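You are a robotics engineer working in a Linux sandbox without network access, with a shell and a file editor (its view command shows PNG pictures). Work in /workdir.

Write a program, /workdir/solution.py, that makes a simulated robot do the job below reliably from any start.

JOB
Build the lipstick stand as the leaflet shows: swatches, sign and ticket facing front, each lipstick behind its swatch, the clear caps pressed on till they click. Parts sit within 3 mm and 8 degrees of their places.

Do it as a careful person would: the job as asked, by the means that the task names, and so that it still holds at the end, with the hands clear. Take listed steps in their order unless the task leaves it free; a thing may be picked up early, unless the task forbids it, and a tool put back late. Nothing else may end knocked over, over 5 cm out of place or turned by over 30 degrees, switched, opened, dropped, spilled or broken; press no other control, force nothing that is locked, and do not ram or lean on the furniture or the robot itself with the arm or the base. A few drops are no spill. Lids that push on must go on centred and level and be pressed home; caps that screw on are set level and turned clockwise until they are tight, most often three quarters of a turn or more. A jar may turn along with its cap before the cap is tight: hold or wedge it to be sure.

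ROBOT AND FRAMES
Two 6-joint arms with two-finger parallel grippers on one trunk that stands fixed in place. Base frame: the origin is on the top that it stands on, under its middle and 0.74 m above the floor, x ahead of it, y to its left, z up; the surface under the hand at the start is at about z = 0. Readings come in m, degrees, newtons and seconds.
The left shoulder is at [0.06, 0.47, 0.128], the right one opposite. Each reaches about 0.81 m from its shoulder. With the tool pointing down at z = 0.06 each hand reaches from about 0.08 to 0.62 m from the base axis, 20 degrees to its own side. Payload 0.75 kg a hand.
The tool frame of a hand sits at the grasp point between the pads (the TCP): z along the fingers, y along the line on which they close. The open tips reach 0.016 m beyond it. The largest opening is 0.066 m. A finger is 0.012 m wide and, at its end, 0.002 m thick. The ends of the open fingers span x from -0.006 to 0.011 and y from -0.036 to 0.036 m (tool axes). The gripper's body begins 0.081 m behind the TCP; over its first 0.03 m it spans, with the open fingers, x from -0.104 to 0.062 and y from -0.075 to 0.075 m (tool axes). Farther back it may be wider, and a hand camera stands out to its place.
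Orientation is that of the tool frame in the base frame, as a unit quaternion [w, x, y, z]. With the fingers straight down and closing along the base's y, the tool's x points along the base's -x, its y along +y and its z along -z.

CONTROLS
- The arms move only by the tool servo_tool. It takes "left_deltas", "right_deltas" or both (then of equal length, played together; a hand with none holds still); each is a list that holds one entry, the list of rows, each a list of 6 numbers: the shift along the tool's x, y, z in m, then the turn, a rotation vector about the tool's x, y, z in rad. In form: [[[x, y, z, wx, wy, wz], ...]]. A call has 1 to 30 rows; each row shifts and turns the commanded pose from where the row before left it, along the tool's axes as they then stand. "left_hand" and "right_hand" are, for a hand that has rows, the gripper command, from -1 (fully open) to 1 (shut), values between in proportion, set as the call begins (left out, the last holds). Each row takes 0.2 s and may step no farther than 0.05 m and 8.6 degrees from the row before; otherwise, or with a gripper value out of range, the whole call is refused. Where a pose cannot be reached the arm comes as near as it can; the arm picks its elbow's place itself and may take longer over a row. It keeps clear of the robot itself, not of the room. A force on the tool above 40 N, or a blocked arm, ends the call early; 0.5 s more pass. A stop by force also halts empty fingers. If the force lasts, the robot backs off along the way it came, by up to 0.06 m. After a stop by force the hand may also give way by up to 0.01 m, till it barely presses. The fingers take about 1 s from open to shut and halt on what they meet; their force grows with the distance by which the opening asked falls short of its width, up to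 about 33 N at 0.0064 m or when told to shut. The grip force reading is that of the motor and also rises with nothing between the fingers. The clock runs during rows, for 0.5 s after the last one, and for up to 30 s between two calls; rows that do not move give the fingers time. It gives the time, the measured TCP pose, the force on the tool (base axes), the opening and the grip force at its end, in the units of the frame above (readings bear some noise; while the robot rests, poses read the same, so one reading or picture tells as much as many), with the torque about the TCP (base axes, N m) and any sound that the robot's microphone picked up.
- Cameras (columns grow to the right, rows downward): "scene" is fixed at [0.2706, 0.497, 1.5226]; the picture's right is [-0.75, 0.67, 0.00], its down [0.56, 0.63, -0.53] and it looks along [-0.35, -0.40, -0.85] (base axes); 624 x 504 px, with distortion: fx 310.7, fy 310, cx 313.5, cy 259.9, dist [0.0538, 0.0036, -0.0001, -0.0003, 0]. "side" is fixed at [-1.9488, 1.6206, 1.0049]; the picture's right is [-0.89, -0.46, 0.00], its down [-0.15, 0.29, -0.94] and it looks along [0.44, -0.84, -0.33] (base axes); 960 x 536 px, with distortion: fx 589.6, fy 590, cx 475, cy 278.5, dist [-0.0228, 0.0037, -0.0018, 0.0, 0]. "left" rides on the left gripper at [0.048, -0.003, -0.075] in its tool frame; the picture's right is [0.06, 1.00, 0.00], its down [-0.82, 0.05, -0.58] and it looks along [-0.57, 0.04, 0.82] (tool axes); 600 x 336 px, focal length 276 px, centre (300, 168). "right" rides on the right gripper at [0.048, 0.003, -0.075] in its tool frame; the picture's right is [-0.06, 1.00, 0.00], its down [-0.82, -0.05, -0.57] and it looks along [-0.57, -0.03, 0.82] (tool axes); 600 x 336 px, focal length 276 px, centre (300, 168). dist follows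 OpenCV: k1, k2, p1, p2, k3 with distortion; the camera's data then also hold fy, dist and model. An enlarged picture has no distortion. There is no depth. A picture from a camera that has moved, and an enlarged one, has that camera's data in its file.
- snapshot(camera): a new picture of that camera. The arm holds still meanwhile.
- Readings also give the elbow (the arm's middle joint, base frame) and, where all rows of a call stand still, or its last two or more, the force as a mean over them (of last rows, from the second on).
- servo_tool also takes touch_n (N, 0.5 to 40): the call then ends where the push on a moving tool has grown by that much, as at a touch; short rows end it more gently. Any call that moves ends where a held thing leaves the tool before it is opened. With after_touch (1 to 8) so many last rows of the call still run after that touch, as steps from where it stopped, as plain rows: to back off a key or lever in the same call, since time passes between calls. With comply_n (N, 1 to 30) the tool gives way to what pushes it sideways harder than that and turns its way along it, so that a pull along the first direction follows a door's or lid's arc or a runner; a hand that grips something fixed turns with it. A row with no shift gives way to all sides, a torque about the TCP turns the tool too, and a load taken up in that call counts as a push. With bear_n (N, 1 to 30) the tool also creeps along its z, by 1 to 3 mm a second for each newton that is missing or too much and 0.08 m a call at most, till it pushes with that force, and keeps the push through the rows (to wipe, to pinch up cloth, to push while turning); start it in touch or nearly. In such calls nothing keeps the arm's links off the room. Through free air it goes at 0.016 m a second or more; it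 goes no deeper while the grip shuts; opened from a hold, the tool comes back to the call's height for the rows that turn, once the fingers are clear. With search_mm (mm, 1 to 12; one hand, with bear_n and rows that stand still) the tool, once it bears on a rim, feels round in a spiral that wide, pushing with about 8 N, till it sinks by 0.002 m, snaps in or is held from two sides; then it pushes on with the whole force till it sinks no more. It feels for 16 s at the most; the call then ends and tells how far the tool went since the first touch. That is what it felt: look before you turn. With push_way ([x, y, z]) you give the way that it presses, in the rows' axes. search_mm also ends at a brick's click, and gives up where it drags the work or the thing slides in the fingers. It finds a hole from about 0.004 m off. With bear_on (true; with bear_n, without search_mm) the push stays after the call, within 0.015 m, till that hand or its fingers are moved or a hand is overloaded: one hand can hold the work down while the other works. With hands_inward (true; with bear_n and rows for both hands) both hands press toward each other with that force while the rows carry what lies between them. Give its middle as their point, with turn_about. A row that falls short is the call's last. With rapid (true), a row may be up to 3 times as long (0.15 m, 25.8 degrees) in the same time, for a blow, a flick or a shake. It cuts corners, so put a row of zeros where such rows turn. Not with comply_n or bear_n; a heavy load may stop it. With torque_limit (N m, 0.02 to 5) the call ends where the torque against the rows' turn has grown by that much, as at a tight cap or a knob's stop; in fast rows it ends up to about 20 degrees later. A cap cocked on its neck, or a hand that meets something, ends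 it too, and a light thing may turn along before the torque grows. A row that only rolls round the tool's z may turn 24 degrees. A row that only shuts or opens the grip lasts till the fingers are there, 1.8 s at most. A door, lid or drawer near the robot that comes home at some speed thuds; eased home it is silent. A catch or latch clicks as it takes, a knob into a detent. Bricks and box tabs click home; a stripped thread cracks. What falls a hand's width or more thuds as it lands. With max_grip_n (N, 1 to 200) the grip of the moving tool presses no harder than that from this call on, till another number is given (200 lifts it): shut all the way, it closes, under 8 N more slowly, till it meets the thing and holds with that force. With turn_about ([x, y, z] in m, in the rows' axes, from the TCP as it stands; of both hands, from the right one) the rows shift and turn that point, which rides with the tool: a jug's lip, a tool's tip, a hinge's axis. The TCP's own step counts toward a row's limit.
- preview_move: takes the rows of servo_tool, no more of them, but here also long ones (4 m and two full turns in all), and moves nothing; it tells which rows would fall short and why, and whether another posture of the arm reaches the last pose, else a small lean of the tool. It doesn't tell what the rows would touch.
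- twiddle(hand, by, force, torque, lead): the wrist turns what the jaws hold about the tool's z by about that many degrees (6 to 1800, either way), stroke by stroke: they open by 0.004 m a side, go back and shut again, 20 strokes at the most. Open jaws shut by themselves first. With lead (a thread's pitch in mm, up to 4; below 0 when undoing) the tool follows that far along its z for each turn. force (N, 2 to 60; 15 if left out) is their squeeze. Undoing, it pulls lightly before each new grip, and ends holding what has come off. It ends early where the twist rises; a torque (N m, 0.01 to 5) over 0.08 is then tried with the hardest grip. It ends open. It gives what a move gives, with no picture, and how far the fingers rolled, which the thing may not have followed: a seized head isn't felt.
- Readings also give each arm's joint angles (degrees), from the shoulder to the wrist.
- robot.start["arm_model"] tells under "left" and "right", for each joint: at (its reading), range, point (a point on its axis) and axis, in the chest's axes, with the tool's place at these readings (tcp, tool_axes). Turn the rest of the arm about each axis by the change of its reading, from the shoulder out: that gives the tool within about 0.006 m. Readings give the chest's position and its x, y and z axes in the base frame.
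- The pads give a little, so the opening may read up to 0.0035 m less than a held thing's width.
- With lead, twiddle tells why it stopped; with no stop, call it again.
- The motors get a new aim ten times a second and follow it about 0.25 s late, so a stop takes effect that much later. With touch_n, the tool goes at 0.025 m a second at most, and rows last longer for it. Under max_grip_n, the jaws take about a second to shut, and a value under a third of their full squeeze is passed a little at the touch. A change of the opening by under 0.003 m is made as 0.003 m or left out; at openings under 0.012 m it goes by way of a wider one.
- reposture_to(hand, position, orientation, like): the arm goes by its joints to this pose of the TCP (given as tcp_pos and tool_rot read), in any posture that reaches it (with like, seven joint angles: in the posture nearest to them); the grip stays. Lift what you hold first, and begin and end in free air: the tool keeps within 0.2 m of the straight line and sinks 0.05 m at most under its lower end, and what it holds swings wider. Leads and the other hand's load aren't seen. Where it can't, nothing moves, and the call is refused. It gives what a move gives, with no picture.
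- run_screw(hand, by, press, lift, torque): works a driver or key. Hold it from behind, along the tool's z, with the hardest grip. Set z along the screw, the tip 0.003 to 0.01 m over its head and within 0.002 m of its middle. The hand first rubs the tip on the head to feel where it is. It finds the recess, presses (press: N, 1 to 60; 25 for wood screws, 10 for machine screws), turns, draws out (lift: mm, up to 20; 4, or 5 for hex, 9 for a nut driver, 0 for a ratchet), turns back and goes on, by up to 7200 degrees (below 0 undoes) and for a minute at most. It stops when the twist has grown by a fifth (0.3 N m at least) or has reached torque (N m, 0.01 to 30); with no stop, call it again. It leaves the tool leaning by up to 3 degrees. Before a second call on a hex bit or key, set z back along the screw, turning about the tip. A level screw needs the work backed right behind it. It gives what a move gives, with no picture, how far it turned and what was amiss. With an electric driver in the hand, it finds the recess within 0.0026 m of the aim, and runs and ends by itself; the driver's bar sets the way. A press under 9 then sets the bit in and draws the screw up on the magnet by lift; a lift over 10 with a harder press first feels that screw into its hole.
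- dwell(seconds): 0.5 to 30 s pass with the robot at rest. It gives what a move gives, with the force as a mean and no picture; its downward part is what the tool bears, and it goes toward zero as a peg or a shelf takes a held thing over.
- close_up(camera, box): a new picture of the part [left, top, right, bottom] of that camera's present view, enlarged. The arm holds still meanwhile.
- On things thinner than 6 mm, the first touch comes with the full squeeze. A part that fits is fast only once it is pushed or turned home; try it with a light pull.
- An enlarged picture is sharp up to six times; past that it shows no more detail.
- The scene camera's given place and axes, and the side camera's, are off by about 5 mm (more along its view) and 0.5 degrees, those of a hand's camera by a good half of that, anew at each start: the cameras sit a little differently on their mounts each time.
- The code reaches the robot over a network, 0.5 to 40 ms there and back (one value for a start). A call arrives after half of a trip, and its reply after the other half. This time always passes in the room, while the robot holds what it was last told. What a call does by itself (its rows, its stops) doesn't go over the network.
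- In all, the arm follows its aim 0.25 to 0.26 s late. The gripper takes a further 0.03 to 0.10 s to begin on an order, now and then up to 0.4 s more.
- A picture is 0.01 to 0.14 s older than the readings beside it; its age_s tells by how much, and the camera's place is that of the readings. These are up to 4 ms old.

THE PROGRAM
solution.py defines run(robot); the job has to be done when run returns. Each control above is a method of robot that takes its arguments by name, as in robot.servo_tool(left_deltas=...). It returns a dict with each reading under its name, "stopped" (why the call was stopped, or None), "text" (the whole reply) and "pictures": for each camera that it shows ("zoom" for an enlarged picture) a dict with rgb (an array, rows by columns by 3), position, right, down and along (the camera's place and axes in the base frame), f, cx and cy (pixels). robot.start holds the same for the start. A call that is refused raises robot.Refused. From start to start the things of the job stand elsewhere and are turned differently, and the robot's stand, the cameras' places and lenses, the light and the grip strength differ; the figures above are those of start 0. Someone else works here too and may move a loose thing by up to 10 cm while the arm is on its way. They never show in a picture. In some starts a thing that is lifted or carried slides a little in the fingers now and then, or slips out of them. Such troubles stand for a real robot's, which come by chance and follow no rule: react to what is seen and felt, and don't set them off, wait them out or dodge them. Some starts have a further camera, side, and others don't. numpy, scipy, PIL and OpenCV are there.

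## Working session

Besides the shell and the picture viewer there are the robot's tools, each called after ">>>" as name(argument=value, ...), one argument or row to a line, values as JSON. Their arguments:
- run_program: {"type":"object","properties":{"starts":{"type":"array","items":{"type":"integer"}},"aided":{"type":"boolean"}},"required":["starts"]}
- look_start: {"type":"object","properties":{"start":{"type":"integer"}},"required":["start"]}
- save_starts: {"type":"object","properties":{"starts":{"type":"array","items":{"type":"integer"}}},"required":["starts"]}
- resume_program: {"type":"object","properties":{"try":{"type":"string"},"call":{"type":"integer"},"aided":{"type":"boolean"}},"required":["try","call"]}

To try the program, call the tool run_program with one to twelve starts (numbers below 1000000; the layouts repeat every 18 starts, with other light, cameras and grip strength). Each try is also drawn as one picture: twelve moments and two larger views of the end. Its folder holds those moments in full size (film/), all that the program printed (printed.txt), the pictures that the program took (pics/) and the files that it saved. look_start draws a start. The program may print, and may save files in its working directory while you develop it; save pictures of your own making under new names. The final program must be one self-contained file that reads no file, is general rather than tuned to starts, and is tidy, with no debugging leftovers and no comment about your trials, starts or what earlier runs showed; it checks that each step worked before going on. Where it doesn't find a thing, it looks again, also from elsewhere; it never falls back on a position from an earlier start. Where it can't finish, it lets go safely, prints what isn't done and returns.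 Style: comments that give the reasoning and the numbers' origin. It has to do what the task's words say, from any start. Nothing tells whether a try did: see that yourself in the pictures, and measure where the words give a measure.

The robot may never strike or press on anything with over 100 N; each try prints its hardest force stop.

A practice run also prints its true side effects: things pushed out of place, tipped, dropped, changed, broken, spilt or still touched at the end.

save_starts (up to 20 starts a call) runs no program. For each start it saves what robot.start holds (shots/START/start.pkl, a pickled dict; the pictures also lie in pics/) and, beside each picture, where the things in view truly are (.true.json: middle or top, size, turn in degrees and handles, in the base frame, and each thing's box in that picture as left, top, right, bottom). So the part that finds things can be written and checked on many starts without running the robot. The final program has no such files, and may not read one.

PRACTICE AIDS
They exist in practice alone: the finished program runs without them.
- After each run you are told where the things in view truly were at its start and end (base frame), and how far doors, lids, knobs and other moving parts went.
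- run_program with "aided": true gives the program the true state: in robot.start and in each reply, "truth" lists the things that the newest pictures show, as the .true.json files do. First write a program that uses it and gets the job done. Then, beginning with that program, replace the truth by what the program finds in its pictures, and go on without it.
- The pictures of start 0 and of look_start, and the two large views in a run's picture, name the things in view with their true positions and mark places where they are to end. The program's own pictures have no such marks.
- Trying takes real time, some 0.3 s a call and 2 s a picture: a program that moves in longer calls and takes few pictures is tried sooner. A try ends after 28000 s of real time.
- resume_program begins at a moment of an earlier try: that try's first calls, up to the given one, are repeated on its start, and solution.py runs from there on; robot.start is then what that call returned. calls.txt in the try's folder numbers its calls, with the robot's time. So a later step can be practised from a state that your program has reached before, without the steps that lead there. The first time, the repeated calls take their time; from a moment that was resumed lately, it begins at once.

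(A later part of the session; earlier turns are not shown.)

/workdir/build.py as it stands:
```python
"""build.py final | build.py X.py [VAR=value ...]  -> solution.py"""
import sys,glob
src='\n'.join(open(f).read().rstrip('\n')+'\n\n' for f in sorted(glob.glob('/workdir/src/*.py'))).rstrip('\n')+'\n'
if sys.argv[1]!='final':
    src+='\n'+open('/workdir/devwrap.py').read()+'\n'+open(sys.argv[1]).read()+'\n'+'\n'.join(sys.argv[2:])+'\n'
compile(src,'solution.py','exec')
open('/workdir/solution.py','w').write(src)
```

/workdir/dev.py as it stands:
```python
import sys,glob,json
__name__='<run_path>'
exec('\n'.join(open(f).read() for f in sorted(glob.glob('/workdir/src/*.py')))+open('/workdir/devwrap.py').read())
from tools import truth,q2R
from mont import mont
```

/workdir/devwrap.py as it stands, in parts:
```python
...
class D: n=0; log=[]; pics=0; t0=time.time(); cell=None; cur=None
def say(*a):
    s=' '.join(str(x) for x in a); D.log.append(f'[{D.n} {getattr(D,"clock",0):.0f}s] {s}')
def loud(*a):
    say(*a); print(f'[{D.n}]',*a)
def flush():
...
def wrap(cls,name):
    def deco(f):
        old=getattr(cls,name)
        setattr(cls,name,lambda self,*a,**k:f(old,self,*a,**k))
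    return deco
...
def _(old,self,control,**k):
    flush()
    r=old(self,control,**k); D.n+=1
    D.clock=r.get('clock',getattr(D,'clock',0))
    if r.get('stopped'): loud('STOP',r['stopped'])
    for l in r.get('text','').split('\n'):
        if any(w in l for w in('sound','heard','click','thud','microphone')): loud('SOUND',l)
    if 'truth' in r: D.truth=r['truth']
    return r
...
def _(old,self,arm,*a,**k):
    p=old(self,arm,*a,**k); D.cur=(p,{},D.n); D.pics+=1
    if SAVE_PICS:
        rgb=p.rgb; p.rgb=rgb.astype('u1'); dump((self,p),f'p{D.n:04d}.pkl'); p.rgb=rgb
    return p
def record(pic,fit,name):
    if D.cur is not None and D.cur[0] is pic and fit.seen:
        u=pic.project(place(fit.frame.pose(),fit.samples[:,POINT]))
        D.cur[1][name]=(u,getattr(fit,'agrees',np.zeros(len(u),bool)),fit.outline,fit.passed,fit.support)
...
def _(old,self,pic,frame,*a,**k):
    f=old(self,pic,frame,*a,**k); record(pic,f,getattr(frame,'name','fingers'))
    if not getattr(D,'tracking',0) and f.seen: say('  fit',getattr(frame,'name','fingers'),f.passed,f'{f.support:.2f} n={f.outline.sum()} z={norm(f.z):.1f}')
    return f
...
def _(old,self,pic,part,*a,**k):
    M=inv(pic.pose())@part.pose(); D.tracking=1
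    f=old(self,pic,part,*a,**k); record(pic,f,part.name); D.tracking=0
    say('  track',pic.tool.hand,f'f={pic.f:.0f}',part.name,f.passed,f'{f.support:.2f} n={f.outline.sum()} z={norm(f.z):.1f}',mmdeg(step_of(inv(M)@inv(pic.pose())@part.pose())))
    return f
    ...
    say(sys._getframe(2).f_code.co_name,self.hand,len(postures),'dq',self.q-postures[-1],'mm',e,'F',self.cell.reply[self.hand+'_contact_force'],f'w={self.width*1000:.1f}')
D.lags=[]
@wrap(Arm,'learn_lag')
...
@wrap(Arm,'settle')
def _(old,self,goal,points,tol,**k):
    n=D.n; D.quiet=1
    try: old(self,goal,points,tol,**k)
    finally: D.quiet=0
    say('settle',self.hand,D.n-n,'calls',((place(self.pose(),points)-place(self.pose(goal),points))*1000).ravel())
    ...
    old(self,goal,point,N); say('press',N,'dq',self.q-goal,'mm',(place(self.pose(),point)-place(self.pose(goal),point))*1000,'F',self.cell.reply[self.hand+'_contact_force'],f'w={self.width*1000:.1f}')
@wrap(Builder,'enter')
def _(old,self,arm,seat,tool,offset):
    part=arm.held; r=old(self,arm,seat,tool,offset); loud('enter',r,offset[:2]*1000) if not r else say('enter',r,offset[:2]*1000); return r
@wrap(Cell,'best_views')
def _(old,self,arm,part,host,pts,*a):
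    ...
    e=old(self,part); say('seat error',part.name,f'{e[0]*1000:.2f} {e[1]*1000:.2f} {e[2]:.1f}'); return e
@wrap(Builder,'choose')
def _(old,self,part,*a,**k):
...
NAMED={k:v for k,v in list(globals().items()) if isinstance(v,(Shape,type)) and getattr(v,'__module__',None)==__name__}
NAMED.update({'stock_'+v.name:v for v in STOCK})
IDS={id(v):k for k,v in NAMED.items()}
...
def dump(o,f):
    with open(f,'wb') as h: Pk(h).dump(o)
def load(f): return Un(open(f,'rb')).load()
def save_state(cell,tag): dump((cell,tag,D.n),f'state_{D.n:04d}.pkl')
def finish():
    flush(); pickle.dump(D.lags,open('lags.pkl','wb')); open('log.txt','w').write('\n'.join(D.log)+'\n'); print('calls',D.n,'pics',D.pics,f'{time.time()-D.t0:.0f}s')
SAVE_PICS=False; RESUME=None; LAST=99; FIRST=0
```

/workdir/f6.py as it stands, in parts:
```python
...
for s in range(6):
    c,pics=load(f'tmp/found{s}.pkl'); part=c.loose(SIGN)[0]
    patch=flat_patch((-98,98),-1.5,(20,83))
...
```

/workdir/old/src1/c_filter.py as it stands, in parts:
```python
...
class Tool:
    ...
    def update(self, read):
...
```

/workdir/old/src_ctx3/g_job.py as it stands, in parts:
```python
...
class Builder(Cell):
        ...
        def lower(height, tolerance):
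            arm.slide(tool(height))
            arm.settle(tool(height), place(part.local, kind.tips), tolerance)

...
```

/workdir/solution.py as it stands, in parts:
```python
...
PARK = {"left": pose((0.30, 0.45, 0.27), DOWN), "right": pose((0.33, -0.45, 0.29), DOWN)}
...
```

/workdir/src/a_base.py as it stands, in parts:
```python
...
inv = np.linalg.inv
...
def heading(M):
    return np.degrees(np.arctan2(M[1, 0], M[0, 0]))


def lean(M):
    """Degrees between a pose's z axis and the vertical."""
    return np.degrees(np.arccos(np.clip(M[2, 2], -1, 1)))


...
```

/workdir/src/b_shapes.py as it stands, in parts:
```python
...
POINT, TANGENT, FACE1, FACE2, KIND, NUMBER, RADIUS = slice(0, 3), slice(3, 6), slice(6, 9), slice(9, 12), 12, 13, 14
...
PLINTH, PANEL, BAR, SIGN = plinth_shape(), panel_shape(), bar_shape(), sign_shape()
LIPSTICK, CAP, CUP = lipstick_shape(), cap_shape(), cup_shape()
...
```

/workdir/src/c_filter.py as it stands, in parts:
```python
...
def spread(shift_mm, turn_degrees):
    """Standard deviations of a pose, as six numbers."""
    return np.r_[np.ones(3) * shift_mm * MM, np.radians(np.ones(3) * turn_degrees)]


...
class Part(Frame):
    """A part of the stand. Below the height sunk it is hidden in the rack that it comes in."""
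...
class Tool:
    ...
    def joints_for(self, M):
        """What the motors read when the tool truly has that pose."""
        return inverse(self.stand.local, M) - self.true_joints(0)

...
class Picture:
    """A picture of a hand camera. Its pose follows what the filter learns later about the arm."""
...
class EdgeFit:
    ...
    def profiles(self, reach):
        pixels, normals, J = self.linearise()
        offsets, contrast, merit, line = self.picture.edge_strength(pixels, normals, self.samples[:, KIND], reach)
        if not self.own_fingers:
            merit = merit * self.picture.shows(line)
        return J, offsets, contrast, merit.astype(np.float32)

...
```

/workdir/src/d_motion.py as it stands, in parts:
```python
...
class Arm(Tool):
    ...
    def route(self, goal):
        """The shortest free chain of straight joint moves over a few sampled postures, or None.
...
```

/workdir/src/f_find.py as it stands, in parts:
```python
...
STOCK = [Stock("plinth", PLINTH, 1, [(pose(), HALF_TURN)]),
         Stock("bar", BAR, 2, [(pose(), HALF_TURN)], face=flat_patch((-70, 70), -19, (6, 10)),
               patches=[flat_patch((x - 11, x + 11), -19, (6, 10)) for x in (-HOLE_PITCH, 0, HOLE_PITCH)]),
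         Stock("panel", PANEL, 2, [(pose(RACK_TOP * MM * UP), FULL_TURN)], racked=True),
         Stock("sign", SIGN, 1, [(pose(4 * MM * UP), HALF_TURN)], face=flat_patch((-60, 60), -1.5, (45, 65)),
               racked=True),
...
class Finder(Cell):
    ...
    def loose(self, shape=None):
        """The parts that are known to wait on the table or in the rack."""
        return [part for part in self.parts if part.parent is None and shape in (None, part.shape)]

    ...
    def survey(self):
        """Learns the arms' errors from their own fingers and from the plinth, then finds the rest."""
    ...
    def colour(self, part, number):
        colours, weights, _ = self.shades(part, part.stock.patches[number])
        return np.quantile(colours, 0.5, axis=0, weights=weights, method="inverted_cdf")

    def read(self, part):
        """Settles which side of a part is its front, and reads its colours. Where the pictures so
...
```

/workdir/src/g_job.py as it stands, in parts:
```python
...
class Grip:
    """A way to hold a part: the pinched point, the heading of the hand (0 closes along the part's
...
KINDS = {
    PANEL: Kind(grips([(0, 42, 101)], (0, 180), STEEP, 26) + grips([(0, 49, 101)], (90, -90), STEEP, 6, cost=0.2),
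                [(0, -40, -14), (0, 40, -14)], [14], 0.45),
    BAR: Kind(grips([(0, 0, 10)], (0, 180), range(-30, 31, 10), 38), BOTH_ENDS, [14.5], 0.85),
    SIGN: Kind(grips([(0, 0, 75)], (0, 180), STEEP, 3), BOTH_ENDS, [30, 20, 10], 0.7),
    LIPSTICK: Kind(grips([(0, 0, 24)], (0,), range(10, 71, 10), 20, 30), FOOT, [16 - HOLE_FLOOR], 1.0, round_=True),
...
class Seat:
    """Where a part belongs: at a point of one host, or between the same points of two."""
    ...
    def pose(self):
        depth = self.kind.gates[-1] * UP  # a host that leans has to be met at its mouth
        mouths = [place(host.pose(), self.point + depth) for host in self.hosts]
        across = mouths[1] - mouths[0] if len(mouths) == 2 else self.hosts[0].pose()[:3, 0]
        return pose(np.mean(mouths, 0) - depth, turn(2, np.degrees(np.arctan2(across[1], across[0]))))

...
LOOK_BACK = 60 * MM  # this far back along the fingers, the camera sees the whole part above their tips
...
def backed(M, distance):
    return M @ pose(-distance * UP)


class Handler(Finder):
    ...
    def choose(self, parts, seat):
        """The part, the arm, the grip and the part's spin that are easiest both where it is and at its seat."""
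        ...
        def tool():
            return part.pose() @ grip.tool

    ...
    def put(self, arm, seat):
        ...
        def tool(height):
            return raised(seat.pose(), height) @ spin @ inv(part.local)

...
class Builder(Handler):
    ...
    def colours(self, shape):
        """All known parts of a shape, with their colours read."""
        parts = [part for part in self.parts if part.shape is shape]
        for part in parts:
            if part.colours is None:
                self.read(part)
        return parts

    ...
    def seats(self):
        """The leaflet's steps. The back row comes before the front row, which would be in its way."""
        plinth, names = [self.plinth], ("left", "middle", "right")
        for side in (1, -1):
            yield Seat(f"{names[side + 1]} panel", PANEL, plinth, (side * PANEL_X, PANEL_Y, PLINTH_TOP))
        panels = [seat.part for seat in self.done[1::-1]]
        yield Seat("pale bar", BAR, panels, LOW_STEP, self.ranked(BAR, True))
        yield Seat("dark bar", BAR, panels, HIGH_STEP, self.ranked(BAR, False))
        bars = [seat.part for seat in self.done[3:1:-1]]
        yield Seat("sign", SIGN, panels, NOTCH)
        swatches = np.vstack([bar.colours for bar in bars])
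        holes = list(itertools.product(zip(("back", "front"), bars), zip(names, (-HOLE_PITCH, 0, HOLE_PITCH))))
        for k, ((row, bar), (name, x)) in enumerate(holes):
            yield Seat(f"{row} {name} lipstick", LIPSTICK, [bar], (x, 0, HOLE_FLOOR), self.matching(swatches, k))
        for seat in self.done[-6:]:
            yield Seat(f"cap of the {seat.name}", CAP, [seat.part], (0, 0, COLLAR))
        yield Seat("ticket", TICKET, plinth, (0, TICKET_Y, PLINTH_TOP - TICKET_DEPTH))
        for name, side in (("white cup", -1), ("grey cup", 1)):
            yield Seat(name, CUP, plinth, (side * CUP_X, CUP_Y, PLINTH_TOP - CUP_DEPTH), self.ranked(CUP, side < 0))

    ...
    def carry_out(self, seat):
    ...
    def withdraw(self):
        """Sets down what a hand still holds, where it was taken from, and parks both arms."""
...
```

```bash
cd /workdir && sed -i 's/for seat in self.done\[-6:\]:/for seat in self.done[5:11]:/' src/g_job.py && python - <<'E'
s=open('devwrap.py').read()
a=s.index("@wrap(Builder,'enter')"); b=s.index("@wrap(Cell,'best_views')")
s=s[:a]+'''@wrap(Handler,'peck')
def _(old,self,arm,mouth,free):
    r=old(self,arm,mouth,free); say('PECK',r); D.pecks=getattr(D,'pecks','')+'+-'[not r]; return r
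@wrap(Handler,'press_home')
def _(old,self,*a):
    r=old(self,*a); say('HOME',r); D.pecks=getattr(D,'pecks','')+'Hh'[not r]; return r
@wrap(Finder,'try_at')
def _(old,self,part,M,pics):
    D.vs=[]; D.tracking=1; r=old(self,part,M,pics); D.tracking=0
    say('try_at',part.name,r,M[:2,3]*1000,f'{heading(M):.0f} lean {lean(M):.0f}',np.array(D.vs),len(part.pictures))
    if r and lean(M)>45: loud('LYING',part.name,M[:2,3]*1000)
    return r
@wrap(Finder,'verify')
def _(old,self,*a):
    v=old(self,*a); getattr(D,'vs',[]).append(v); return v
@wrap(Finder,'read')
def _(old,self,part):
    h=heading(part.pose()); old(self,part); say('read',part.name,part.colours.ravel(),f'{h:.0f}->{heading(part.pose()):.0f}')
@wrap(Finder,'strike_off')
def _(old,self,part):
    say('strike_off',part.name,part.pose()[:3,3]*1000); old(self,part)
Seat.__getstate__=lambda self:{**vars(self),'fits':None}
Part.__getstate__=lambda self:{**vars(self),'pictures':[]} if getattr(D,'light',0) else vars(self)
Picture.__getstate__=lambda self:{**vars(self),'rgb':self.rgb.astype('u1')}
Picture.__setstate__=lambda self,d:vars(self).update(d,rgb=d['rgb'].astype('f4'))
Grip.__reduce__=lambda self:(int,(0,))
'''+s[b:]
a=s.index("@wrap(Builder,'choose')"); b=s.index("NAMED=")
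s=s[:a]+'''@wrap(Handler,'choose')
def _(old,self,*a,**k):
    t=time.time(); r=old(self,*a,**k)
    say('choose',r[0].name,r[0].pose()[:3,3]*1000,r[1].hand,'toolz',r[2].tool[:3,2],'toolx',r[2].tool[:3,0],f'w={r[2].width*1000:.0f} spin {heading(r[3]):.0f} t={time.time()-t:.1f}'); return r
'''+s[b:]
s=s.replace("NAMED.update({'stock_'+v.name:v for v in STOCK})","NAMED.update({'stock_'+v.name:v for v in STOCK}); NAMED.update({'kind_'+v.name:KINDS[v.shape] for v in STOCK[1:]})")
s=s.replace("        rgb=p.rgb; p.rgb=rgb.astype('u1'); dump((self,p),f'p{D.n:04d}.pkl'); p.rgb=rgb","        D.light=1; dump((self,p),f'p{D.n:04d}.pkl'); D.light=0")
s=s.replace('''    f=old(self,pic,part,*a,**k); record(pic,f,part.name); D.tracking=0
''','''    f=old(self,pic,part,*a,**k); record(pic,f,f'{part.name}{self.filter.blocks.index(part)}'); D.tracking=0
    if f.passed and f.support>.6:
        J,off,con,mer=f.profiles(max(3,int(f.scale.mean()*.0012))); kk=(mer*np.exp(-.5*(off/off[-1]*1.5)**2)).argmax(1); m=mer[np.arange(len(kk)),kk]
        D.res.append((part.name,part.parent in self.arms,part.parent is pic.tool,f.samples[:,[NUMBER,KIND]].astype('u1'),(off[kk]/f.scale*1000).astype('f2'),m.astype('f2'),f.scale.mean()/1000,D.n))
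''')
s=s.replace("record(pic,f,getattr(frame,'name','fingers'))","(getattr(D,'tracking',0) or record(pic,f,getattr(frame,'name','fingers')))")
s=s.replace("D.lags=[]","D.lags=[]; D.res=[]").replace("pickle.dump(D.lags,open('lags.pkl','wb'));","pickle.dump(D.lags,open('lags.pkl','wb')); pickle.dump(D.res,open('res.pkl','wb'));")
s=s.replace("D.log.append(f'[{D.n} {getattr(D,\"clock\",0):.0f}s] {s}')","D.log.append(f'[{D.n} {getattr(D,\"clock\",0):.0f}s] {s}')\n    if hasattr(D,'robot'): open('live.txt','a').write(D.log[-1]+'\\n')")
s=s.replace("if any(w in l for w in('sound','heard','click','thud','microphone')): loud('SOUND',l)","if any(w in l.lower() for w in('sound','heard','click','thud','microphone')): say('SOUND',l)")
s=s.replace("if r.get('stopped'): loud('STOP',r['stopped'])","if r.get('stopped'): say('STOP',r['stopped'])")
s=s.replace("def _(old,self,goal,points,tol,**k):\n    n=D.n; D.quiet=1\n    try: old(self,goal,points,tol,**k)","def _(old,self,goal,points,tol,*a):\n    n=D.n; D.quiet=1\n    try: old(self,goal,points,tol,*a)")
open('devwrap.py','w').write(s)
E
cat > x5.py <<'E'
import resource, builtins
SKIP=()
@wrap(Builder,'recover')
def _(old,self,seat,trouble):
    say('TROUBLE',seat.name,trouble); old(self,seat,trouble)
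def run(robot):
    D.robot=robot; summary=[]
    try:
        if RESUME: c,_,D.n=load(RESUME)
        else:
            c=Builder(robot); c.survey(); say('SURVEYED missing',[p.name for p in c.missing])
            if c.missing: print('missing',[p.name for p in c.missing])
        for k,seat in enumerate(c.seats()):
            if k<len(c.done): continue
            if k>LAST: break
            save_state(c,k); say('STEP',k,seat.name); D.pecks=''
            try: c.carry_out(seat)
            except Stuck as e:
                say('FAILED',e); print('FAILED',k,e)
                if k<5 or any(a.held for a in c.arms): raise
                c.done.append(seat)
            finally: summary.append(f'{k}{D.pecks}')
            say('DONE',k,D.pecks)
        save_state(c,99); c.withdraw()
    except Exception: say(traceback.format_exc()); print(traceback.format_exc()[-400:])
    print(' '.join(summary),f'{resource.getrusage(0).ru_maxrss>>10}MB cpu {time.process_time():.0f}')
    finish()
E
python build.py x5.py SAVE_PICS=True && python - <<'E'
import os,sys; os.chdir('/workdir'); sys.path.insert(0,'.')
from dev import *
import resource
for s in (0,3):
    c,pics=load(f'tmp/found{s}.pkl'); c.failures=[]; c.done=[]; c.explored=True; c.clicks=0
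    for a in c.arms: a.held_width=0; a.q=a.joints_for(PARK[a.hand])
    c.leaflet_foot=max(b.pose()[0,3]+.035 for b in c.loose(BAR))
    for p in c.parts:
        if p.stock.patches: p.colours=np.array([c.colour(p,k) for k in range(len(p.stock.patches))])
    for seat in c.seats():
        t=time.time()
        try:
            part,arm,grip,spin=c.choose(list(filter(seat.fits,c.loose(seat.shape))),seat)
            t1=time.time(); r=arm.route(arm.joints_for(backed(part.pose()@spin@grip.tool,LOOK_BACK)))
            print(seat.name,arm.hand,f'tilt {np.degrees(np.arccos(-grip.tool[2,2])):.0f}',part.pose()[:2,3],part.colours[0] if seat.shape is LIPSTICK else '',f'{t1-t:.1f} {time.time()-t1:.1f}',r is not None)
        except Stuck as e: print(seat.name,e); part=c.loose(seat.shape)[0]
        part.put(inv(c.plinth.pose())@seat.pose(),spread(1,1),c.plinth); seat.part=part; c.done.append(seat)
print(resource.getrusage(0).ru_maxrss>>10)
E
```

```text
right panel left tilt 30 [0.29 0.26]  0.2 0.0 True
left panel left tilt 0 [0.29 0.2 ]  0.2 0.0 True
pale bar right tilt 0 [ 0.29 -0.25]  0.1 0.0 True
dark bar right tilt 10 [ 0.4  -0.23]  0.1 0.0 True
sign left tilt 15 [0.4  0.28]  0.1 0.0 True
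back left lipstick right tilt 20 [ 0.1  -0.18] [-0.62 -1.48 -1.46] 0.3 0.1 True
back middle lipstick right tilt 30 [ 0.09 -0.29] [-1.1  -1.46 -1.  ] 0.2 0.1 True
back right lipstick right tilt 20 [ 0.21 -0.24] [-1.07 -1.32 -1.44] 0.3 0.1 True
front left lipstick right tilt 30 [ 0.22 -0.29] [-0.56 -0.77 -0.96] 0.3 0.1 True
front middle lipstick right tilt 20 [ 0.12 -0.09] [-0.42 -1.02 -0.77] 0.4 0.1 True
front right lipstick right tilt 20 [ 0.24 -0.43] [-0.46 -1.03 -1.5 ] 0.3 0.0 True
cap of the back left lipstick left tilt 20 [ 0.2  -0.13]  0.8 0.3 True
cap of the back middle lipstick right tilt 20 [ 0.02 -0.15]  0.7 0.0 True
cap of the back right lipstick right tilt 20 [ 0.14 -0.18]  0.6 0.0 True
cap of the front left lipstick right tilt 20 [ 0.12 -0.24]  0.5 0.0 True
cap of the front middle lipstick right tilt 20 [ 0.05 -0.26]  0.4 0.0 True
cap of the front right lipstick right tilt 30 [ 0.09 -0.34]  0.3 0.1 True
ticket left tilt 0 [0.28 0.34]  0.1 0.0 True
white cup left tilt 20 [0.08 0.21]  0.4 0.0 True
grey cup left tilt 20 [0.17 0.25]  0.4 0.0 True
right panel left tilt 30 [0.35 0.2 ]  0.1 0.0 True
left panel left tilt 0 [0.35 0.26]  0.1 0.0 True
pale bar right tilt 0 [ 0.34 -0.3 ]  0.1 0.0 True
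dark bar right tilt 10 [ 0.43 -0.27]  0.1 0.0 True
sign left tilt 30 [0.46 0.28]  0.1 0.1 True
back left lipstick right tilt 30 [ 0.29 -0.17] [-0.5  -1.47 -1.43] 0.2 0.0 True
back middle lipstick right tilt 20 [ 0.26 -0.28] [-1.01 -1.41 -0.91] 0.3 0.0 True
back right lipstick right tilt 10 [ 0.18 -0.19] [-1.1  -1.34 -1.42] 0.3 0.1 True
front left lipstick right tilt 30 [ 0.16 -0.28] [-0.49 -0.71 -0.87] 0.3 0.1 True
front middle lipstick left tilt 20 [ 0.18 -0.1 ] [-0.33 -0.93 -0.65] 0.4 0.1 True
front right lipstick right tilt 20 [ 0.21 -0.44] [-0.32 -0.94 -1.51] 0.3 0.1 True
cap of the back left lipstick right tilt 30 [ 0.35 -0.17]  0.6 0.0 True
cap of the back middle lipstick right tilt 20 [ 0.23 -0.22]  0.6 0.0 True
cap of the back right lipstick right tilt 20 [ 0.23 -0.17]  0.6 0.0 True
cap of the front left lipstick right tilt 20 [ 0.22 -0.31]  0.4 0.0 True
cap of the front middle lipstick right tilt 30 [ 0.1  -0.33]  0.4 0.1 True
cap of the front right lipstick no hand can take a cap to its place
ticket left tilt 0 [0.34 0.34]  0.1 0.0 True
white cup left tilt 20 [0.11 0.1 ]  0.4 0.0 True
grey cup left tilt 20 [0.19 0.22]  0.3 0.0 True
232
```

>>> run_program(
  starts=[6,7,8,9,10,11],
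  aided=true,
)

```text
start 6: the program ran to its end; ended at 9 s after 3 calls; force stops 0; side effects: none; picture: runs/020_start6/film.png
truly, at the start (base frame, m): lipstick stand plinth middle [0.255, -0.038, 0.011], turned -84.0 degrees; stepped side panel middle [0.341, 0.21, 0.066], turned -90.0 degrees; stepped side panel middle [0.341, 0.15, 0.066], turned -90.0 degrees; pale swatch bar middle [0.356, -0.359, 0.008], turned -99.0 degrees; dark swatch bar middle [0.433, -0.32, 0.008], turned -93.0 degrees; header sign middle [0.453, 0.23, 0.047], turned -90.0 degrees; price ticket middle [0.336, 0.29, 0.028], turned -90.0 degrees; white swab cup middle [0.241, 0.155, 0.021], turned -62.0 degrees; grey swab cup middle [0.223, 0.236, 0.021], turned -81.0 degrees; beige lipstick middle [0.371, -0.214, 0.034], turned -124.0 degrees; pink lipstick middle [0.277, -0.201, 0.034], turned -89.0 degrees; orange lipstick middle [0.291, -0.441, 0.034], turned -94.0 degrees; red lipstick middle [0.328, -0.2, 0.034], turned -78.0 degrees; purple lipstick middle [0.156, -0.368, 0.034], turned -63.0 degrees; brown lipstick middle [0.272, -0.333, 0.034], turned -116.0 degrees; lipstick cap middle [0.231, -0.195, 0.022], turned -121.0 degrees
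truly, at the end (base frame, m): lipstick stand plinth middle [0.255, -0.038, 0.011], turned -84.0 degrees; stepped side panel middle [0.341, 0.21, 0.066], turned -90.0 degrees; stepped side panel middle [0.341, 0.15, 0.066], turned -90.0 degrees; pale swatch bar middle [0.356, -0.359, 0.008], turned -99.0 degrees; dark swatch bar middle [0.433, -0.32, 0.008], turned -93.0 degrees; header sign middle [0.453, 0.23, 0.047], turned -90.0 degrees; price ticket middle [0.336, 0.29, 0.028], turned -90.0 degrees; white swab cup middle [0.241, 0.155, 0.021], turned -62.0 degrees; grey swab cup middle [0.223, 0.236, 0.021], turned -81.0 degrees; beige lipstick middle [0.371, -0.214, 0.034], turned -124.0 degrees; pink lipstick middle [0.277, -0.201, 0.034], turned -89.0 degrees; orange lipstick middle [0.291, -0.441, 0.034], turned -94.0 degrees; red lipstick middle [0.328, -0.2, 0.034], turned -78.0 degrees; purple lipstick middle [0.156, -0.368, 0.034], turned -63.0 degrees; brown lipstick middle [0.272, -0.333, 0.034], turned -116.0 degrees; lipstick cap middle [0.231, -0.195, 0.022], turned -121.0 degrees
self,postures,*a,**k)
    ~~~^^^^^^^^^^^^^^^^^^^^^^
  File "solution.py", line 976, in follow
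    self.play_aims(aims)
    ~~~~~~~~~~~~~~^^^^^^
  File "solution.py", line 962, in play_aims
    raise Stuck(f"the {self.hand} arm was stopped: {reply['stopped']}")
<run_path>.Stuck: the left arm was stopped: stopped in row 30 (left hand): the arm was blocked; the commanded pose is now the measured one

 104MB cpu 1
calls 3 pics 0 12s

start 7: the program ran to its end; ended at 1839 s after 1168 calls; force stops 3, the hardest at 76 N; side effects: lip cap0 is still touched; lip shelf1 is still touched; picture: runs/020_start7/film.png
truly, at the start (base frame, m): lipstick stand plinth middle [0.25, -0.037, 0.011], turned -81.0 degrees; stepped side panel middle [0.341, 0.21, 0.066], turned -90.0 degrees; stepped side panel middle [0.341, 0.15, 0.066], turned -90.0 degrees; pale swatch bar middle [0.332, -0.278, 0.008], turned -82.0 degrees; dark swatch bar middle [0.417, -0.279, 0.008], turned -97.0 degrees; header sign middle [0.453, 0.23, 0.047], turned -90.0 degrees; price ticket middle [0.336, 0.29, 0.028], turned -90.0 degrees; white swab cup middle [0.105, 0.127, 0.021], turned -124.0 degrees; grey swab cup middle [0.168, 0.22, 0.021], turned -99.0 degrees; beige lipstick middle [0.253, -0.336, 0.034], turned -81.0 degrees; pink lipstick middle [0.255, -0.191, 0.034], turned -77.0 degrees; orange lipstick middle [0.338, -0.44, 0.034], turned -111.0 degrees; red lipstick middle [0.251, -0.247, 0.034], turned -78.0 degrees; purple lipstick middle [0.171, -0.366, 0.034], turned -77.0 degrees; brown lipstick middle [0.271, -0.294, 0.034], turned -90.0 degrees; sponge applicator middle [0.266, 0.448, 0.013], turned -90.0 degrees
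truly, at the end (base frame, m): lipstick stand plinth middle [0.257, -0.037, 0.011], turned -84.0 degrees; stepped side panel middle [0.272, 0.05, 0.07], turned -83.0 degrees; stepped side panel middle [0.291, -0.119, 0.07], turned -84.0 degrees; pale swatch bar middle [0.248, -0.039, 0.046], turned -83.0 degrees; dark swatch bar middle [0.289, -0.034, 0.086], turned -83.0 degrees; header sign middle [0.323, -0.03, 0.145], turned -83.0 degrees; price ticket middle [0.336, 0.29, 0.028], turned -90.0 degrees; white swab cup middle [0.105, 0.127, 0.021], turned -124.0 degrees; grey swab cup middle [0.168, 0.22, 0.021], turned -99.0 degrees; beige lipstick middle [0.243, 0.008, 0.076], turned 150.0 degrees; pink lipstick middle [0.249, -0.038, 0.076], turned 140.0 degrees; orange lipstick middle [0.254, -0.085, 0.076], turned -31.0 degrees; red lipstick middle [0.286, -0.041, 0.21], turned -25.0 degrees; purple lipstick middle [0.289, -0.033, 0.116], turned 148.0 degrees; brown lipstick middle [0.295, -0.08, 0.116], turned 6.0 degrees; lipstick cap middle [0.272, -0.055, 0.213], turned 148.0 degrees
left panel: the right arm finds no free way
left panel: the right arm finds no free way
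back left lipstick: the back left lipstick doesn't sit right
back left lipstick: the back left lipstick doesn't sit right
back left lipstick: the back left lipstick doesn't sit right
back left lipstick: the back left lipstick doesn't sit right
front left lipstick: the front left lipstick doesn't sit right
cap of the back left lipstick: the left arm finds no free way
cap of the back left lipstick: the cap doesn't go into its place
cap of the back left lipstick: the cap doesn't go into its place
cap of the back left lipstick: the right arm was stopped: stopped in row 5 (right hand): the force on the tool passed its limit at 46 N (the readings are from after the stop) (hand on the other arm); the commanded pose is now the measured one
cap of the back left lipstick: the right arm was stopped: stopped in row 10 (right hand): the force on the tool passed its limit at 76 N (the readings are from after the stop); the commanded pose is now the measured one
cap of the back left lipstick: the left arm was stopped: stopped in row 25 (left hand): the force on the tool passed its limit at 49 N (the readings are from after the stop); the commanded pose is now the measured one
FAILED 11 the left arm was stopped: stopped in row 25 (left hand): the force on the tool passed its limit at 49 N (the readings are from after the stop); the commanded pose is now the measured one
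on.py", line 976, in follow
    self.play_aims(aims)
    ~~~~~~~~~~~~~~^^^^^^
  File "solution.py", line 962, in play_aims
    raise Stuck(f"the {self.hand} arm was stopped: {reply['stopped']}")
<run_path>.Stuck: the left arm was stopped: stopped in row 25 (left hand): the force on the tool passed its limit at 49 N (the readings are from after the stop); the commanded pose is now the measured one

0+H 1--+H 2+H 3+H 4++-+H 5+H+H+H+H+H 6+H 7+H 8+H---+H 9+H 10-----+H 11++h++h++h++h++h++h++h++h++h++h++h++h 287MB cpu 199
calls 1168 pics 190 3566s

start 8: the program ran to its end; ended at 2453 s after 1572 calls; force stops 2, the hardest at 44 N; side effects: lip red is still touched; picture: runs/020_start8/film.png
truly, at the start (base frame, m): lipstick stand plinth middle [0.262, 0.023, 0.011], turned -61.0 degrees; stepped side panel middle [0.341, 0.26, 0.066], turned -90.0 degrees; stepped side panel middle [0.341, 0.2, 0.066], turned -90.0 degrees; pale swatch bar middle [0.327, -0.259, 0.008], turned -88.0 degrees; dark swatch bar middle [0.409, -0.234, 0.008], turned -97.0 degrees; header sign middle [0.453, 0.28, 0.047], turned -90.0 degrees; price ticket middle [0.336, 0.34, 0.028], turned -90.0 degrees; white swab cup middle [0.208, 0.228, 0.021], turned -93.0 degrees; grey swab cup middle [0.14, 0.221, 0.021], turned -119.0 degrees; beige lipstick middle [0.159, -0.282, 0.034], turned -108.0 degrees; pink lipstick middle [0.259, -0.146, 0.034], turned -88.0 degrees; orange lipstick middle [0.157, -0.362, 0.034], turned -72.0 degrees; red lipstick middle [0.272, -0.193, 0.034], turned -97.0 degrees; purple lipstick middle [0.259, -0.284, 0.034], turned -75.0 degrees; brown lipstick middle [0.154, -0.211, 0.034], turned -123.0 degrees; lipstick cap middle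 [0.098, -0.016, 0.022], turned -95.0 degrees
truly, at the end (base frame, m): lipstick stand plinth middle [0.262, 0.024, 0.011], turned -61.0 degrees; stepped side panel middle [0.243, 0.11, 0.07], turned -61.0 degrees; stepped side panel middle [0.326, -0.039, 0.07], turned -61.0 degrees; pale swatch bar middle [0.254, 0.018, 0.046], turned -61.0 degrees; dark swatch bar middle [0.291, 0.04, 0.086], turned -61.0 degrees; header sign middle [0.321, 0.055, 0.145], turned -61.0 degrees; price ticket middle [0.336, 0.34, 0.028], turned -90.0 degrees; white swab cup middle [0.208, 0.228, 0.021], turned -93.0 degrees; grey swab cup middle [0.14, 0.221, 0.021], turned -119.0 degrees; beige lipstick middle [0.232, 0.058, 0.076], turned 139.0 degrees; pink lipstick middle [0.255, 0.018, 0.076], turned -29.0 degrees; orange lipstick middle [0.157, -0.362, 0.034], turned -72.0 degrees; red lipstick middle [0.24, 0.077, 0.12], turned -117.0 degrees; purple lipstick middle [0.292, 0.041, 0.116], turned 29.0 degrees; brown lipstick middle [0.315, 0.0, 0.116], turned -48.0 degrees; lipstick cap middle [0.253, 0.081, 0.134], turned 70.0 degrees
front right lipstick: the lipstick isn't where it was
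front right lipstick: the lipstick isn't where it was
front right lipstick: the lipstick isn't where it was
front right lipstick: the lipstick isn't where it was
FAILED 10 the right arm was stopped: stopped in row 8 (right hand): the force on the tool passed its limit at 40 N (the readings are from after the stop); the commanded pose is now the measured one
cap of the back left lipstick: the cap doesn't go into its place
cap of the back left lipstick: the cap doesn't go into its place
cap of the back left lipstick: the cap doesn't go into its place
cap of the back left lipstick: the cap doesn't go into its place
cap of the back left lipstick: the cap doesn't go into its place
cap of the back left lipstick: the left arm was stopped: stopped in row 2 (left hand): the force on the tool passed its limit at 44 N (the readings are from after the stop); the commanded pose is now the measured one
FAILED 11 the left arm was stopped: stopped in row 2 (left hand): the force on the tool passed its limit at 44 N (the readings are from after the stop); the commanded pose is now the measured one
~~~~~~^^^^^^^^^^^^^^^^^^^^^^^^^^^^^^^^^^^^^^^^^^^^^^^^^^^^^^^^^^^^^^^^^^^^^^^^
  File "solution.py", line 962, in play_aims
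    raise Stuck(f"the {self.hand} arm was stopped: {reply['stopped']}")
<run_path>.Stuck: the left arm was stopped: stopped in row 2 (left hand): the force on the tool passed its limit at 44 N (the readings are from after the stop); the commanded pose is now the measured one

0+H 1+H 2--+h+h-+h+H 3+H 4++---++-+h+---+++H 5+h+H 6+H 7+H 8---+H 9--+H 10 11++h++h++h++h++h++h++h++h++h++h++h++h++h++h++h++h++h++h++h++h++h++h++h++ 351MB cpu 206
calls 1572 pics 254 4809s

start 9: the program ran to its end; ended at 2001 s after 1306 calls; force stops 1, the hardest at 40 N; side effects: lip red is still touched; picture: runs/020_start9/film.png
truly, at the start (base frame, m): lipstick stand plinth middle [0.327, -0.046, 0.011], turned -90.0 degrees; stepped side panel middle [0.341, 0.21, 0.066], turned -90.0 degrees; stepped side panel middle [0.341, 0.15, 0.066], turned -90.0 degrees; pale swatch bar middle [0.33, -0.353, 0.008], turned -96.0 degrees; dark swatch bar middle [0.42, -0.344, 0.008], turned -89.0 degrees; header sign middle [0.453, 0.23, 0.047], turned -90.0 degrees; price ticket middle [0.336, 0.29, 0.028], turned -90.0 degrees; white swab cup middle [0.182, 0.099, 0.021], turned -87.0 degrees; grey swab cup middle [0.093, 0.115, 0.021], turned -113.0 degrees; beige lipstick middle [0.165, -0.248, 0.034], turned -66.0 degrees; pink lipstick middle [0.192, -0.053, 0.034], turned -90.0 degrees; orange lipstick middle [0.296, -0.49, 0.034], turned -93.0 degrees; red lipstick middle [0.306, -0.184, 0.034], turned -92.0 degrees; purple lipstick middle [0.258, -0.402, 0.034], turned -101.0 degrees; brown lipstick middle [0.249, -0.188, 0.034], turned -99.0 degrees; lipstick cap middle [0.261, -0.254, 0.022], turned -104.0 degrees
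truly, at the end (base frame, m): lipstick stand plinth middle [0.327, -0.046, 0.011], turned -90.0 degrees; stepped side panel middle [0.352, -0.131, 0.07], turned -90.0 degrees; stepped side panel middle [0.353, 0.039, 0.07], turned -90.0 degrees; pale swatch bar middle [0.319, -0.046, 0.046], turned -90.0 degrees; dark swatch bar middle [0.36, -0.047, 0.086], turned -91.0 degrees; header sign middle [0.394, -0.045, 0.145], turned -90.0 degrees; price ticket middle [0.336, 0.29, 0.028], turned -90.0 degrees; white swab cup middle [0.182, 0.099, 0.021], turned -87.0 degrees; grey swab cup middle [0.093, 0.115, 0.021], turned -113.0 degrees; beige lipstick middle [0.32, 0.001, 0.076], turned -7.0 degrees; pink lipstick middle [0.32, -0.046, 0.076], turned 149.0 degrees; orange lipstick middle [0.319, -0.093, 0.076], turned 28.0 degrees; red lipstick middle [0.349, -0.009, 0.186], turned 124.0 degrees; purple lipstick middle [0.36, -0.046, 0.116], turned 13.0 degrees; brown lipstick middle [0.36, -0.093, 0.116], turned 170.0 degrees; lipstick cap middle [0.349, -0.009, 0.205], turned 63.0 degrees
sign: the sign doesn't sit right
front left lipstick: the front left lipstick doesn't sit right
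cap of the back left lipstick: the cap doesn't go into its place
cap of the back left lipstick: the right arm was stopped: stopped in row 11 (right hand): the arm was blocked (upper arm on something outside); the commanded pose is now the measured one
cap of the back left lipstick: the cap doesn't go into its place
cap of the back left lipstick: the left arm was stopped: stopped in row 3 (left hand): the force on the tool passed its limit at 40 N (the readings are from after the stop); the commanded pose is now the measured one
cap of the back left lipstick: the cap doesn't go into its place
cap of the back left lipstick: the cap doesn't go into its place
FAILED 11 the cap doesn't go into its place
ine 2050, in run
    try: c.carry_out(seat)
         ~~~~~~~~~~~^^^^^^
  File "solution.py", line 1859, in carry_out
    self.fill(seat)
    ~~~~~~~~~^^^^^^
  File "solution.py", line 1836, in fill
    self.put(arm, seat)
    ~~~~~~~~^^^^^^^^^^^
  File "solution.py", line 1756, in put
    raise Stuck(f"the {part.name} doesn't go into its place")
<run_path>.Stuck: the cap doesn't go into its place

0+H 1+H 2+H 3+H 4+++H+++H 5+H 6+H 7-+H 8+H----+H 9+H 10--+H 11+--+h++h++h++h++h++h++h++h++h++h++h++h++h++h++h++h++h++h++h 286MB cpu 173
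calls 1306 pics 190 3587s

start 10: the program ran to its end; ended at 1458 s after 905 calls; force stops 4, the hardest at 63 N; side effects: lip cap1 is still touched; picture: runs/020_start10/film.png
truly, at the start (base frame, m): lipstick stand plinth middle [0.286, -0.02, 0.011], turned -76.0 degrees; stepped side panel middle [0.341, 0.21, 0.066], turned -90.0 degrees; stepped side panel middle [0.341, 0.15, 0.066], turned -90.0 degrees; pale swatch bar middle [0.344, -0.302, 0.008], turned -86.0 degrees; dark swatch bar middle [0.43, -0.325, 0.008], turned -80.0 degrees; header sign middle [0.453, 0.23, 0.047], turned -90.0 degrees; price ticket middle [0.336, 0.29, 0.028], turned -90.0 degrees; white swab cup middle [0.107, 0.019, 0.021], turned -98.0 degrees; grey swab cup middle [0.163, 0.194, 0.021], turned -53.0 degrees; beige lipstick middle [0.17, -0.23, 0.034], turned -111.0 degrees; pink lipstick middle [0.278, -0.176, 0.034], turned -78.0 degrees; orange lipstick middle [0.294, -0.471, 0.034], turned -57.0 degrees; red lipstick middle [0.271, -0.229, 0.034], turned -73.0 degrees; purple lipstick middle [0.252, -0.332, 0.034], turned -99.0 degrees; brown lipstick middle [0.255, -0.289, 0.034], turned -95.0 degrees; lipstick cap middle [0.123, -0.093, 0.022], turned -63.0 degrees
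truly, at the end (base frame, m): lipstick stand plinth middle [0.289, -0.022, 0.011], turned -76.0 degrees; stepped side panel middle [0.293, 0.067, 0.07], turned -76.0 degrees; stepped side panel middle [0.334, -0.098, 0.07], turned -76.0 degrees; pale swatch bar middle [0.281, -0.024, 0.046], turned -76.0 degrees; dark swatch bar middle [0.32, -0.014, 0.086], turned -76.0 degrees; header sign middle [0.354, -0.005, 0.145], turned -76.0 degrees; price ticket middle [0.336, 0.29, 0.028], turned -90.0 degrees; white swab cup middle [0.106, 0.031, 0.021], turned -102.0 degrees; grey swab cup middle [0.163, 0.194, 0.021], turned -53.0 degrees; beige lipstick middle [0.27, 0.022, 0.076], turned -37.0 degrees; pink lipstick middle [0.281, -0.023, 0.076], turned -3.0 degrees; orange lipstick middle [0.292, -0.069, 0.076], turned 45.0 degrees; red lipstick middle [0.2, -0.372, 0.011], turned -151.0 degrees; purple lipstick middle [0.32, -0.013, 0.116], turned 20.0 degrees; brown lipstick middle [0.332, -0.059, 0.116], turned -141.0 degrees; lipstick cap middle [0.123, -0.093, 0.022], turned -63.0 degrees
back right lipstick: the back right lipstick doesn't sit right
cap of the back left lipstick: the right arm was stopped: stopped in row 2 (right hand): the force on the tool passed its limit at 40 N (the readings are from after the stop); the commanded pose is now the measured one
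cap of the back left lipstick: the right arm was stopped: stopped in row 8 (right hand): the force on the tool passed its limit at 63 N (the readings are from after the stop); the commanded pose is now the measured one
cap of the back left lipstick: the right arm was stopped: stopped in row 1 (right hand): the force on the tool passed its limit at 40 N (the readings are from after the stop); the commanded pose is now the measured one
cap of the back left lipstick: the left arm was stopped: stopped in row 15 (left hand): the force on the tool passed its limit at 48 N (the readings are from after the stop); the commanded pose is now the measured one
cap of the back left lipstick: the right arm was stopped: stopped in row 9 (right hand): the arm was blocked (upper arm on something outside); the commanded pose is now the measured one
cap of the back left lipstick: the cap doesn't go into its place
FAILED 11 the cap doesn't go into its place
ine 2050, in run
    try: c.carry_out(seat)
         ~~~~~~~~~~~^^^^^^
  File "solution.py", line 1859, in carry_out
    self.fill(seat)
    ~~~~~~~~~^^^^^^
  File "solution.py", line 1836, in fill
    self.put(arm, seat)
    ~~~~~~~~^^^^^^^^^^^
  File "solution.py", line 1756, in put
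    raise Stuck(f"the {part.name} doesn't go into its place")
<run_path>.Stuck: the cap doesn't go into its place

0+H 1+H 2+H 3--+h+H 4+++H 5+H 6+H 7---+H+H 8+H 9+H 10--+H 11++h++h++h++--++h++h++h++h 296MB cpu 143
calls 905 pics 157 2685s

start 11: the program ran to its end; ended at 542 s after 297 calls; force stops 1, the hardest at 102 N; side effects: none; picture: runs/020_start11/film.png
truly, at the start (base frame, m): lipstick stand plinth middle [0.305, -0.012, 0.011], turned -95.0 degrees; stepped side panel middle [0.341, 0.21, 0.066], turned -90.0 degrees; stepped side panel middle [0.341, 0.15, 0.066], turned -90.0 degrees; pale swatch bar middle [0.339, -0.345, 0.008], turned -104.0 degrees; dark swatch bar middle [0.429, -0.364, 0.008], turned -94.0 degrees; header sign middle [0.453, 0.23, 0.047], turned -90.0 degrees; price ticket middle [0.336, 0.29, 0.028], turned -90.0 degrees; white swab cup middle [0.138, 0.133, 0.021], turned -85.0 degrees; grey swab cup middle [0.133, 0.239, 0.021], turned -101.0 degrees; beige lipstick middle [0.143, -0.265, 0.034], turned -67.0 degrees; pink lipstick middle [0.333, -0.208, 0.034], turned -99.0 degrees; orange lipstick middle [0.252, -0.443, 0.034], turned -99.0 degrees; red lipstick middle [0.275, -0.194, 0.034], turned -118.0 degrees; purple lipstick middle [0.169, -0.376, 0.034], turned -72.0 degrees; brown lipstick middle [0.27, -0.293, 0.034], turned -92.0 degrees; eye brush middle [0.266, 0.492, 0.013], turned -90.0 degrees
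truly, at the end (base frame, m): lipstick stand plinth middle [0.305, -0.012, 0.011], turned -95.0 degrees; stepped side panel middle [0.322, -0.099, 0.07], turned -95.0 degrees; stepped side panel middle [0.337, 0.07, 0.07], turned -95.0 degrees; pale swatch bar middle [0.296, -0.012, 0.046], turned -95.0 degrees; dark swatch bar middle [0.337, -0.016, 0.086], turned -95.0 degrees; header sign middle [0.453, 0.23, 0.047], turned -90.0 degrees; price ticket middle [0.336, 0.29, 0.028], turned -90.0 degrees; white swab cup middle [0.138, 0.133, 0.021], turned -85.0 degrees; grey swab cup middle [0.133, 0.239, 0.021], turned -101.0 degrees; beige lipstick middle [0.143, -0.265, 0.034], turned -67.0 degrees; pink lipstick middle [0.333, -0.208, 0.034], turned -99.0 degrees; orange lipstick middle [0.252, -0.443, 0.034], turned -99.0 degrees; red lipstick middle [0.275, -0.194, 0.034], turned -118.0 degrees; purple lipstick middle [0.169, -0.376, 0.034], turned -72.0 degrees; brown lipstick middle [0.27, -0.293, 0.034], turned -92.0 degrees; lipstick stand leaflet middle [0.588, -0.284, 0.133], turned -95.0 degrees
right panel: the left arm was stopped: stopped in row 7 (left hand): the held thing left the tool; the commanded pose is now the measured one
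sign: the sign isn't where it was
FAILED 4 the left arm was stopped: stopped in row 5 (left hand): the force on the tool passed its limit at 102 N (the readings are from after the stop); the commanded pose is now the measured one
on.py", line 976, in follow
    self.play_aims(aims)
    ~~~~~~~~~~~~~~^^^^^^
  File "solution.py", line 962, in play_aims
    raise Stuck(f"the {self.hand} arm was stopped: {reply['stopped']}")
<run_path>.Stuck: the left arm was stopped: stopped in row 5 (left hand): the force on the tool passed its limit at 102 N (the readings are from after the stop); the commanded pose is now the measured one

0-+H 1+H 2+H 3+H 4 293MB cpu 88
calls 297 pics 69 843s
```

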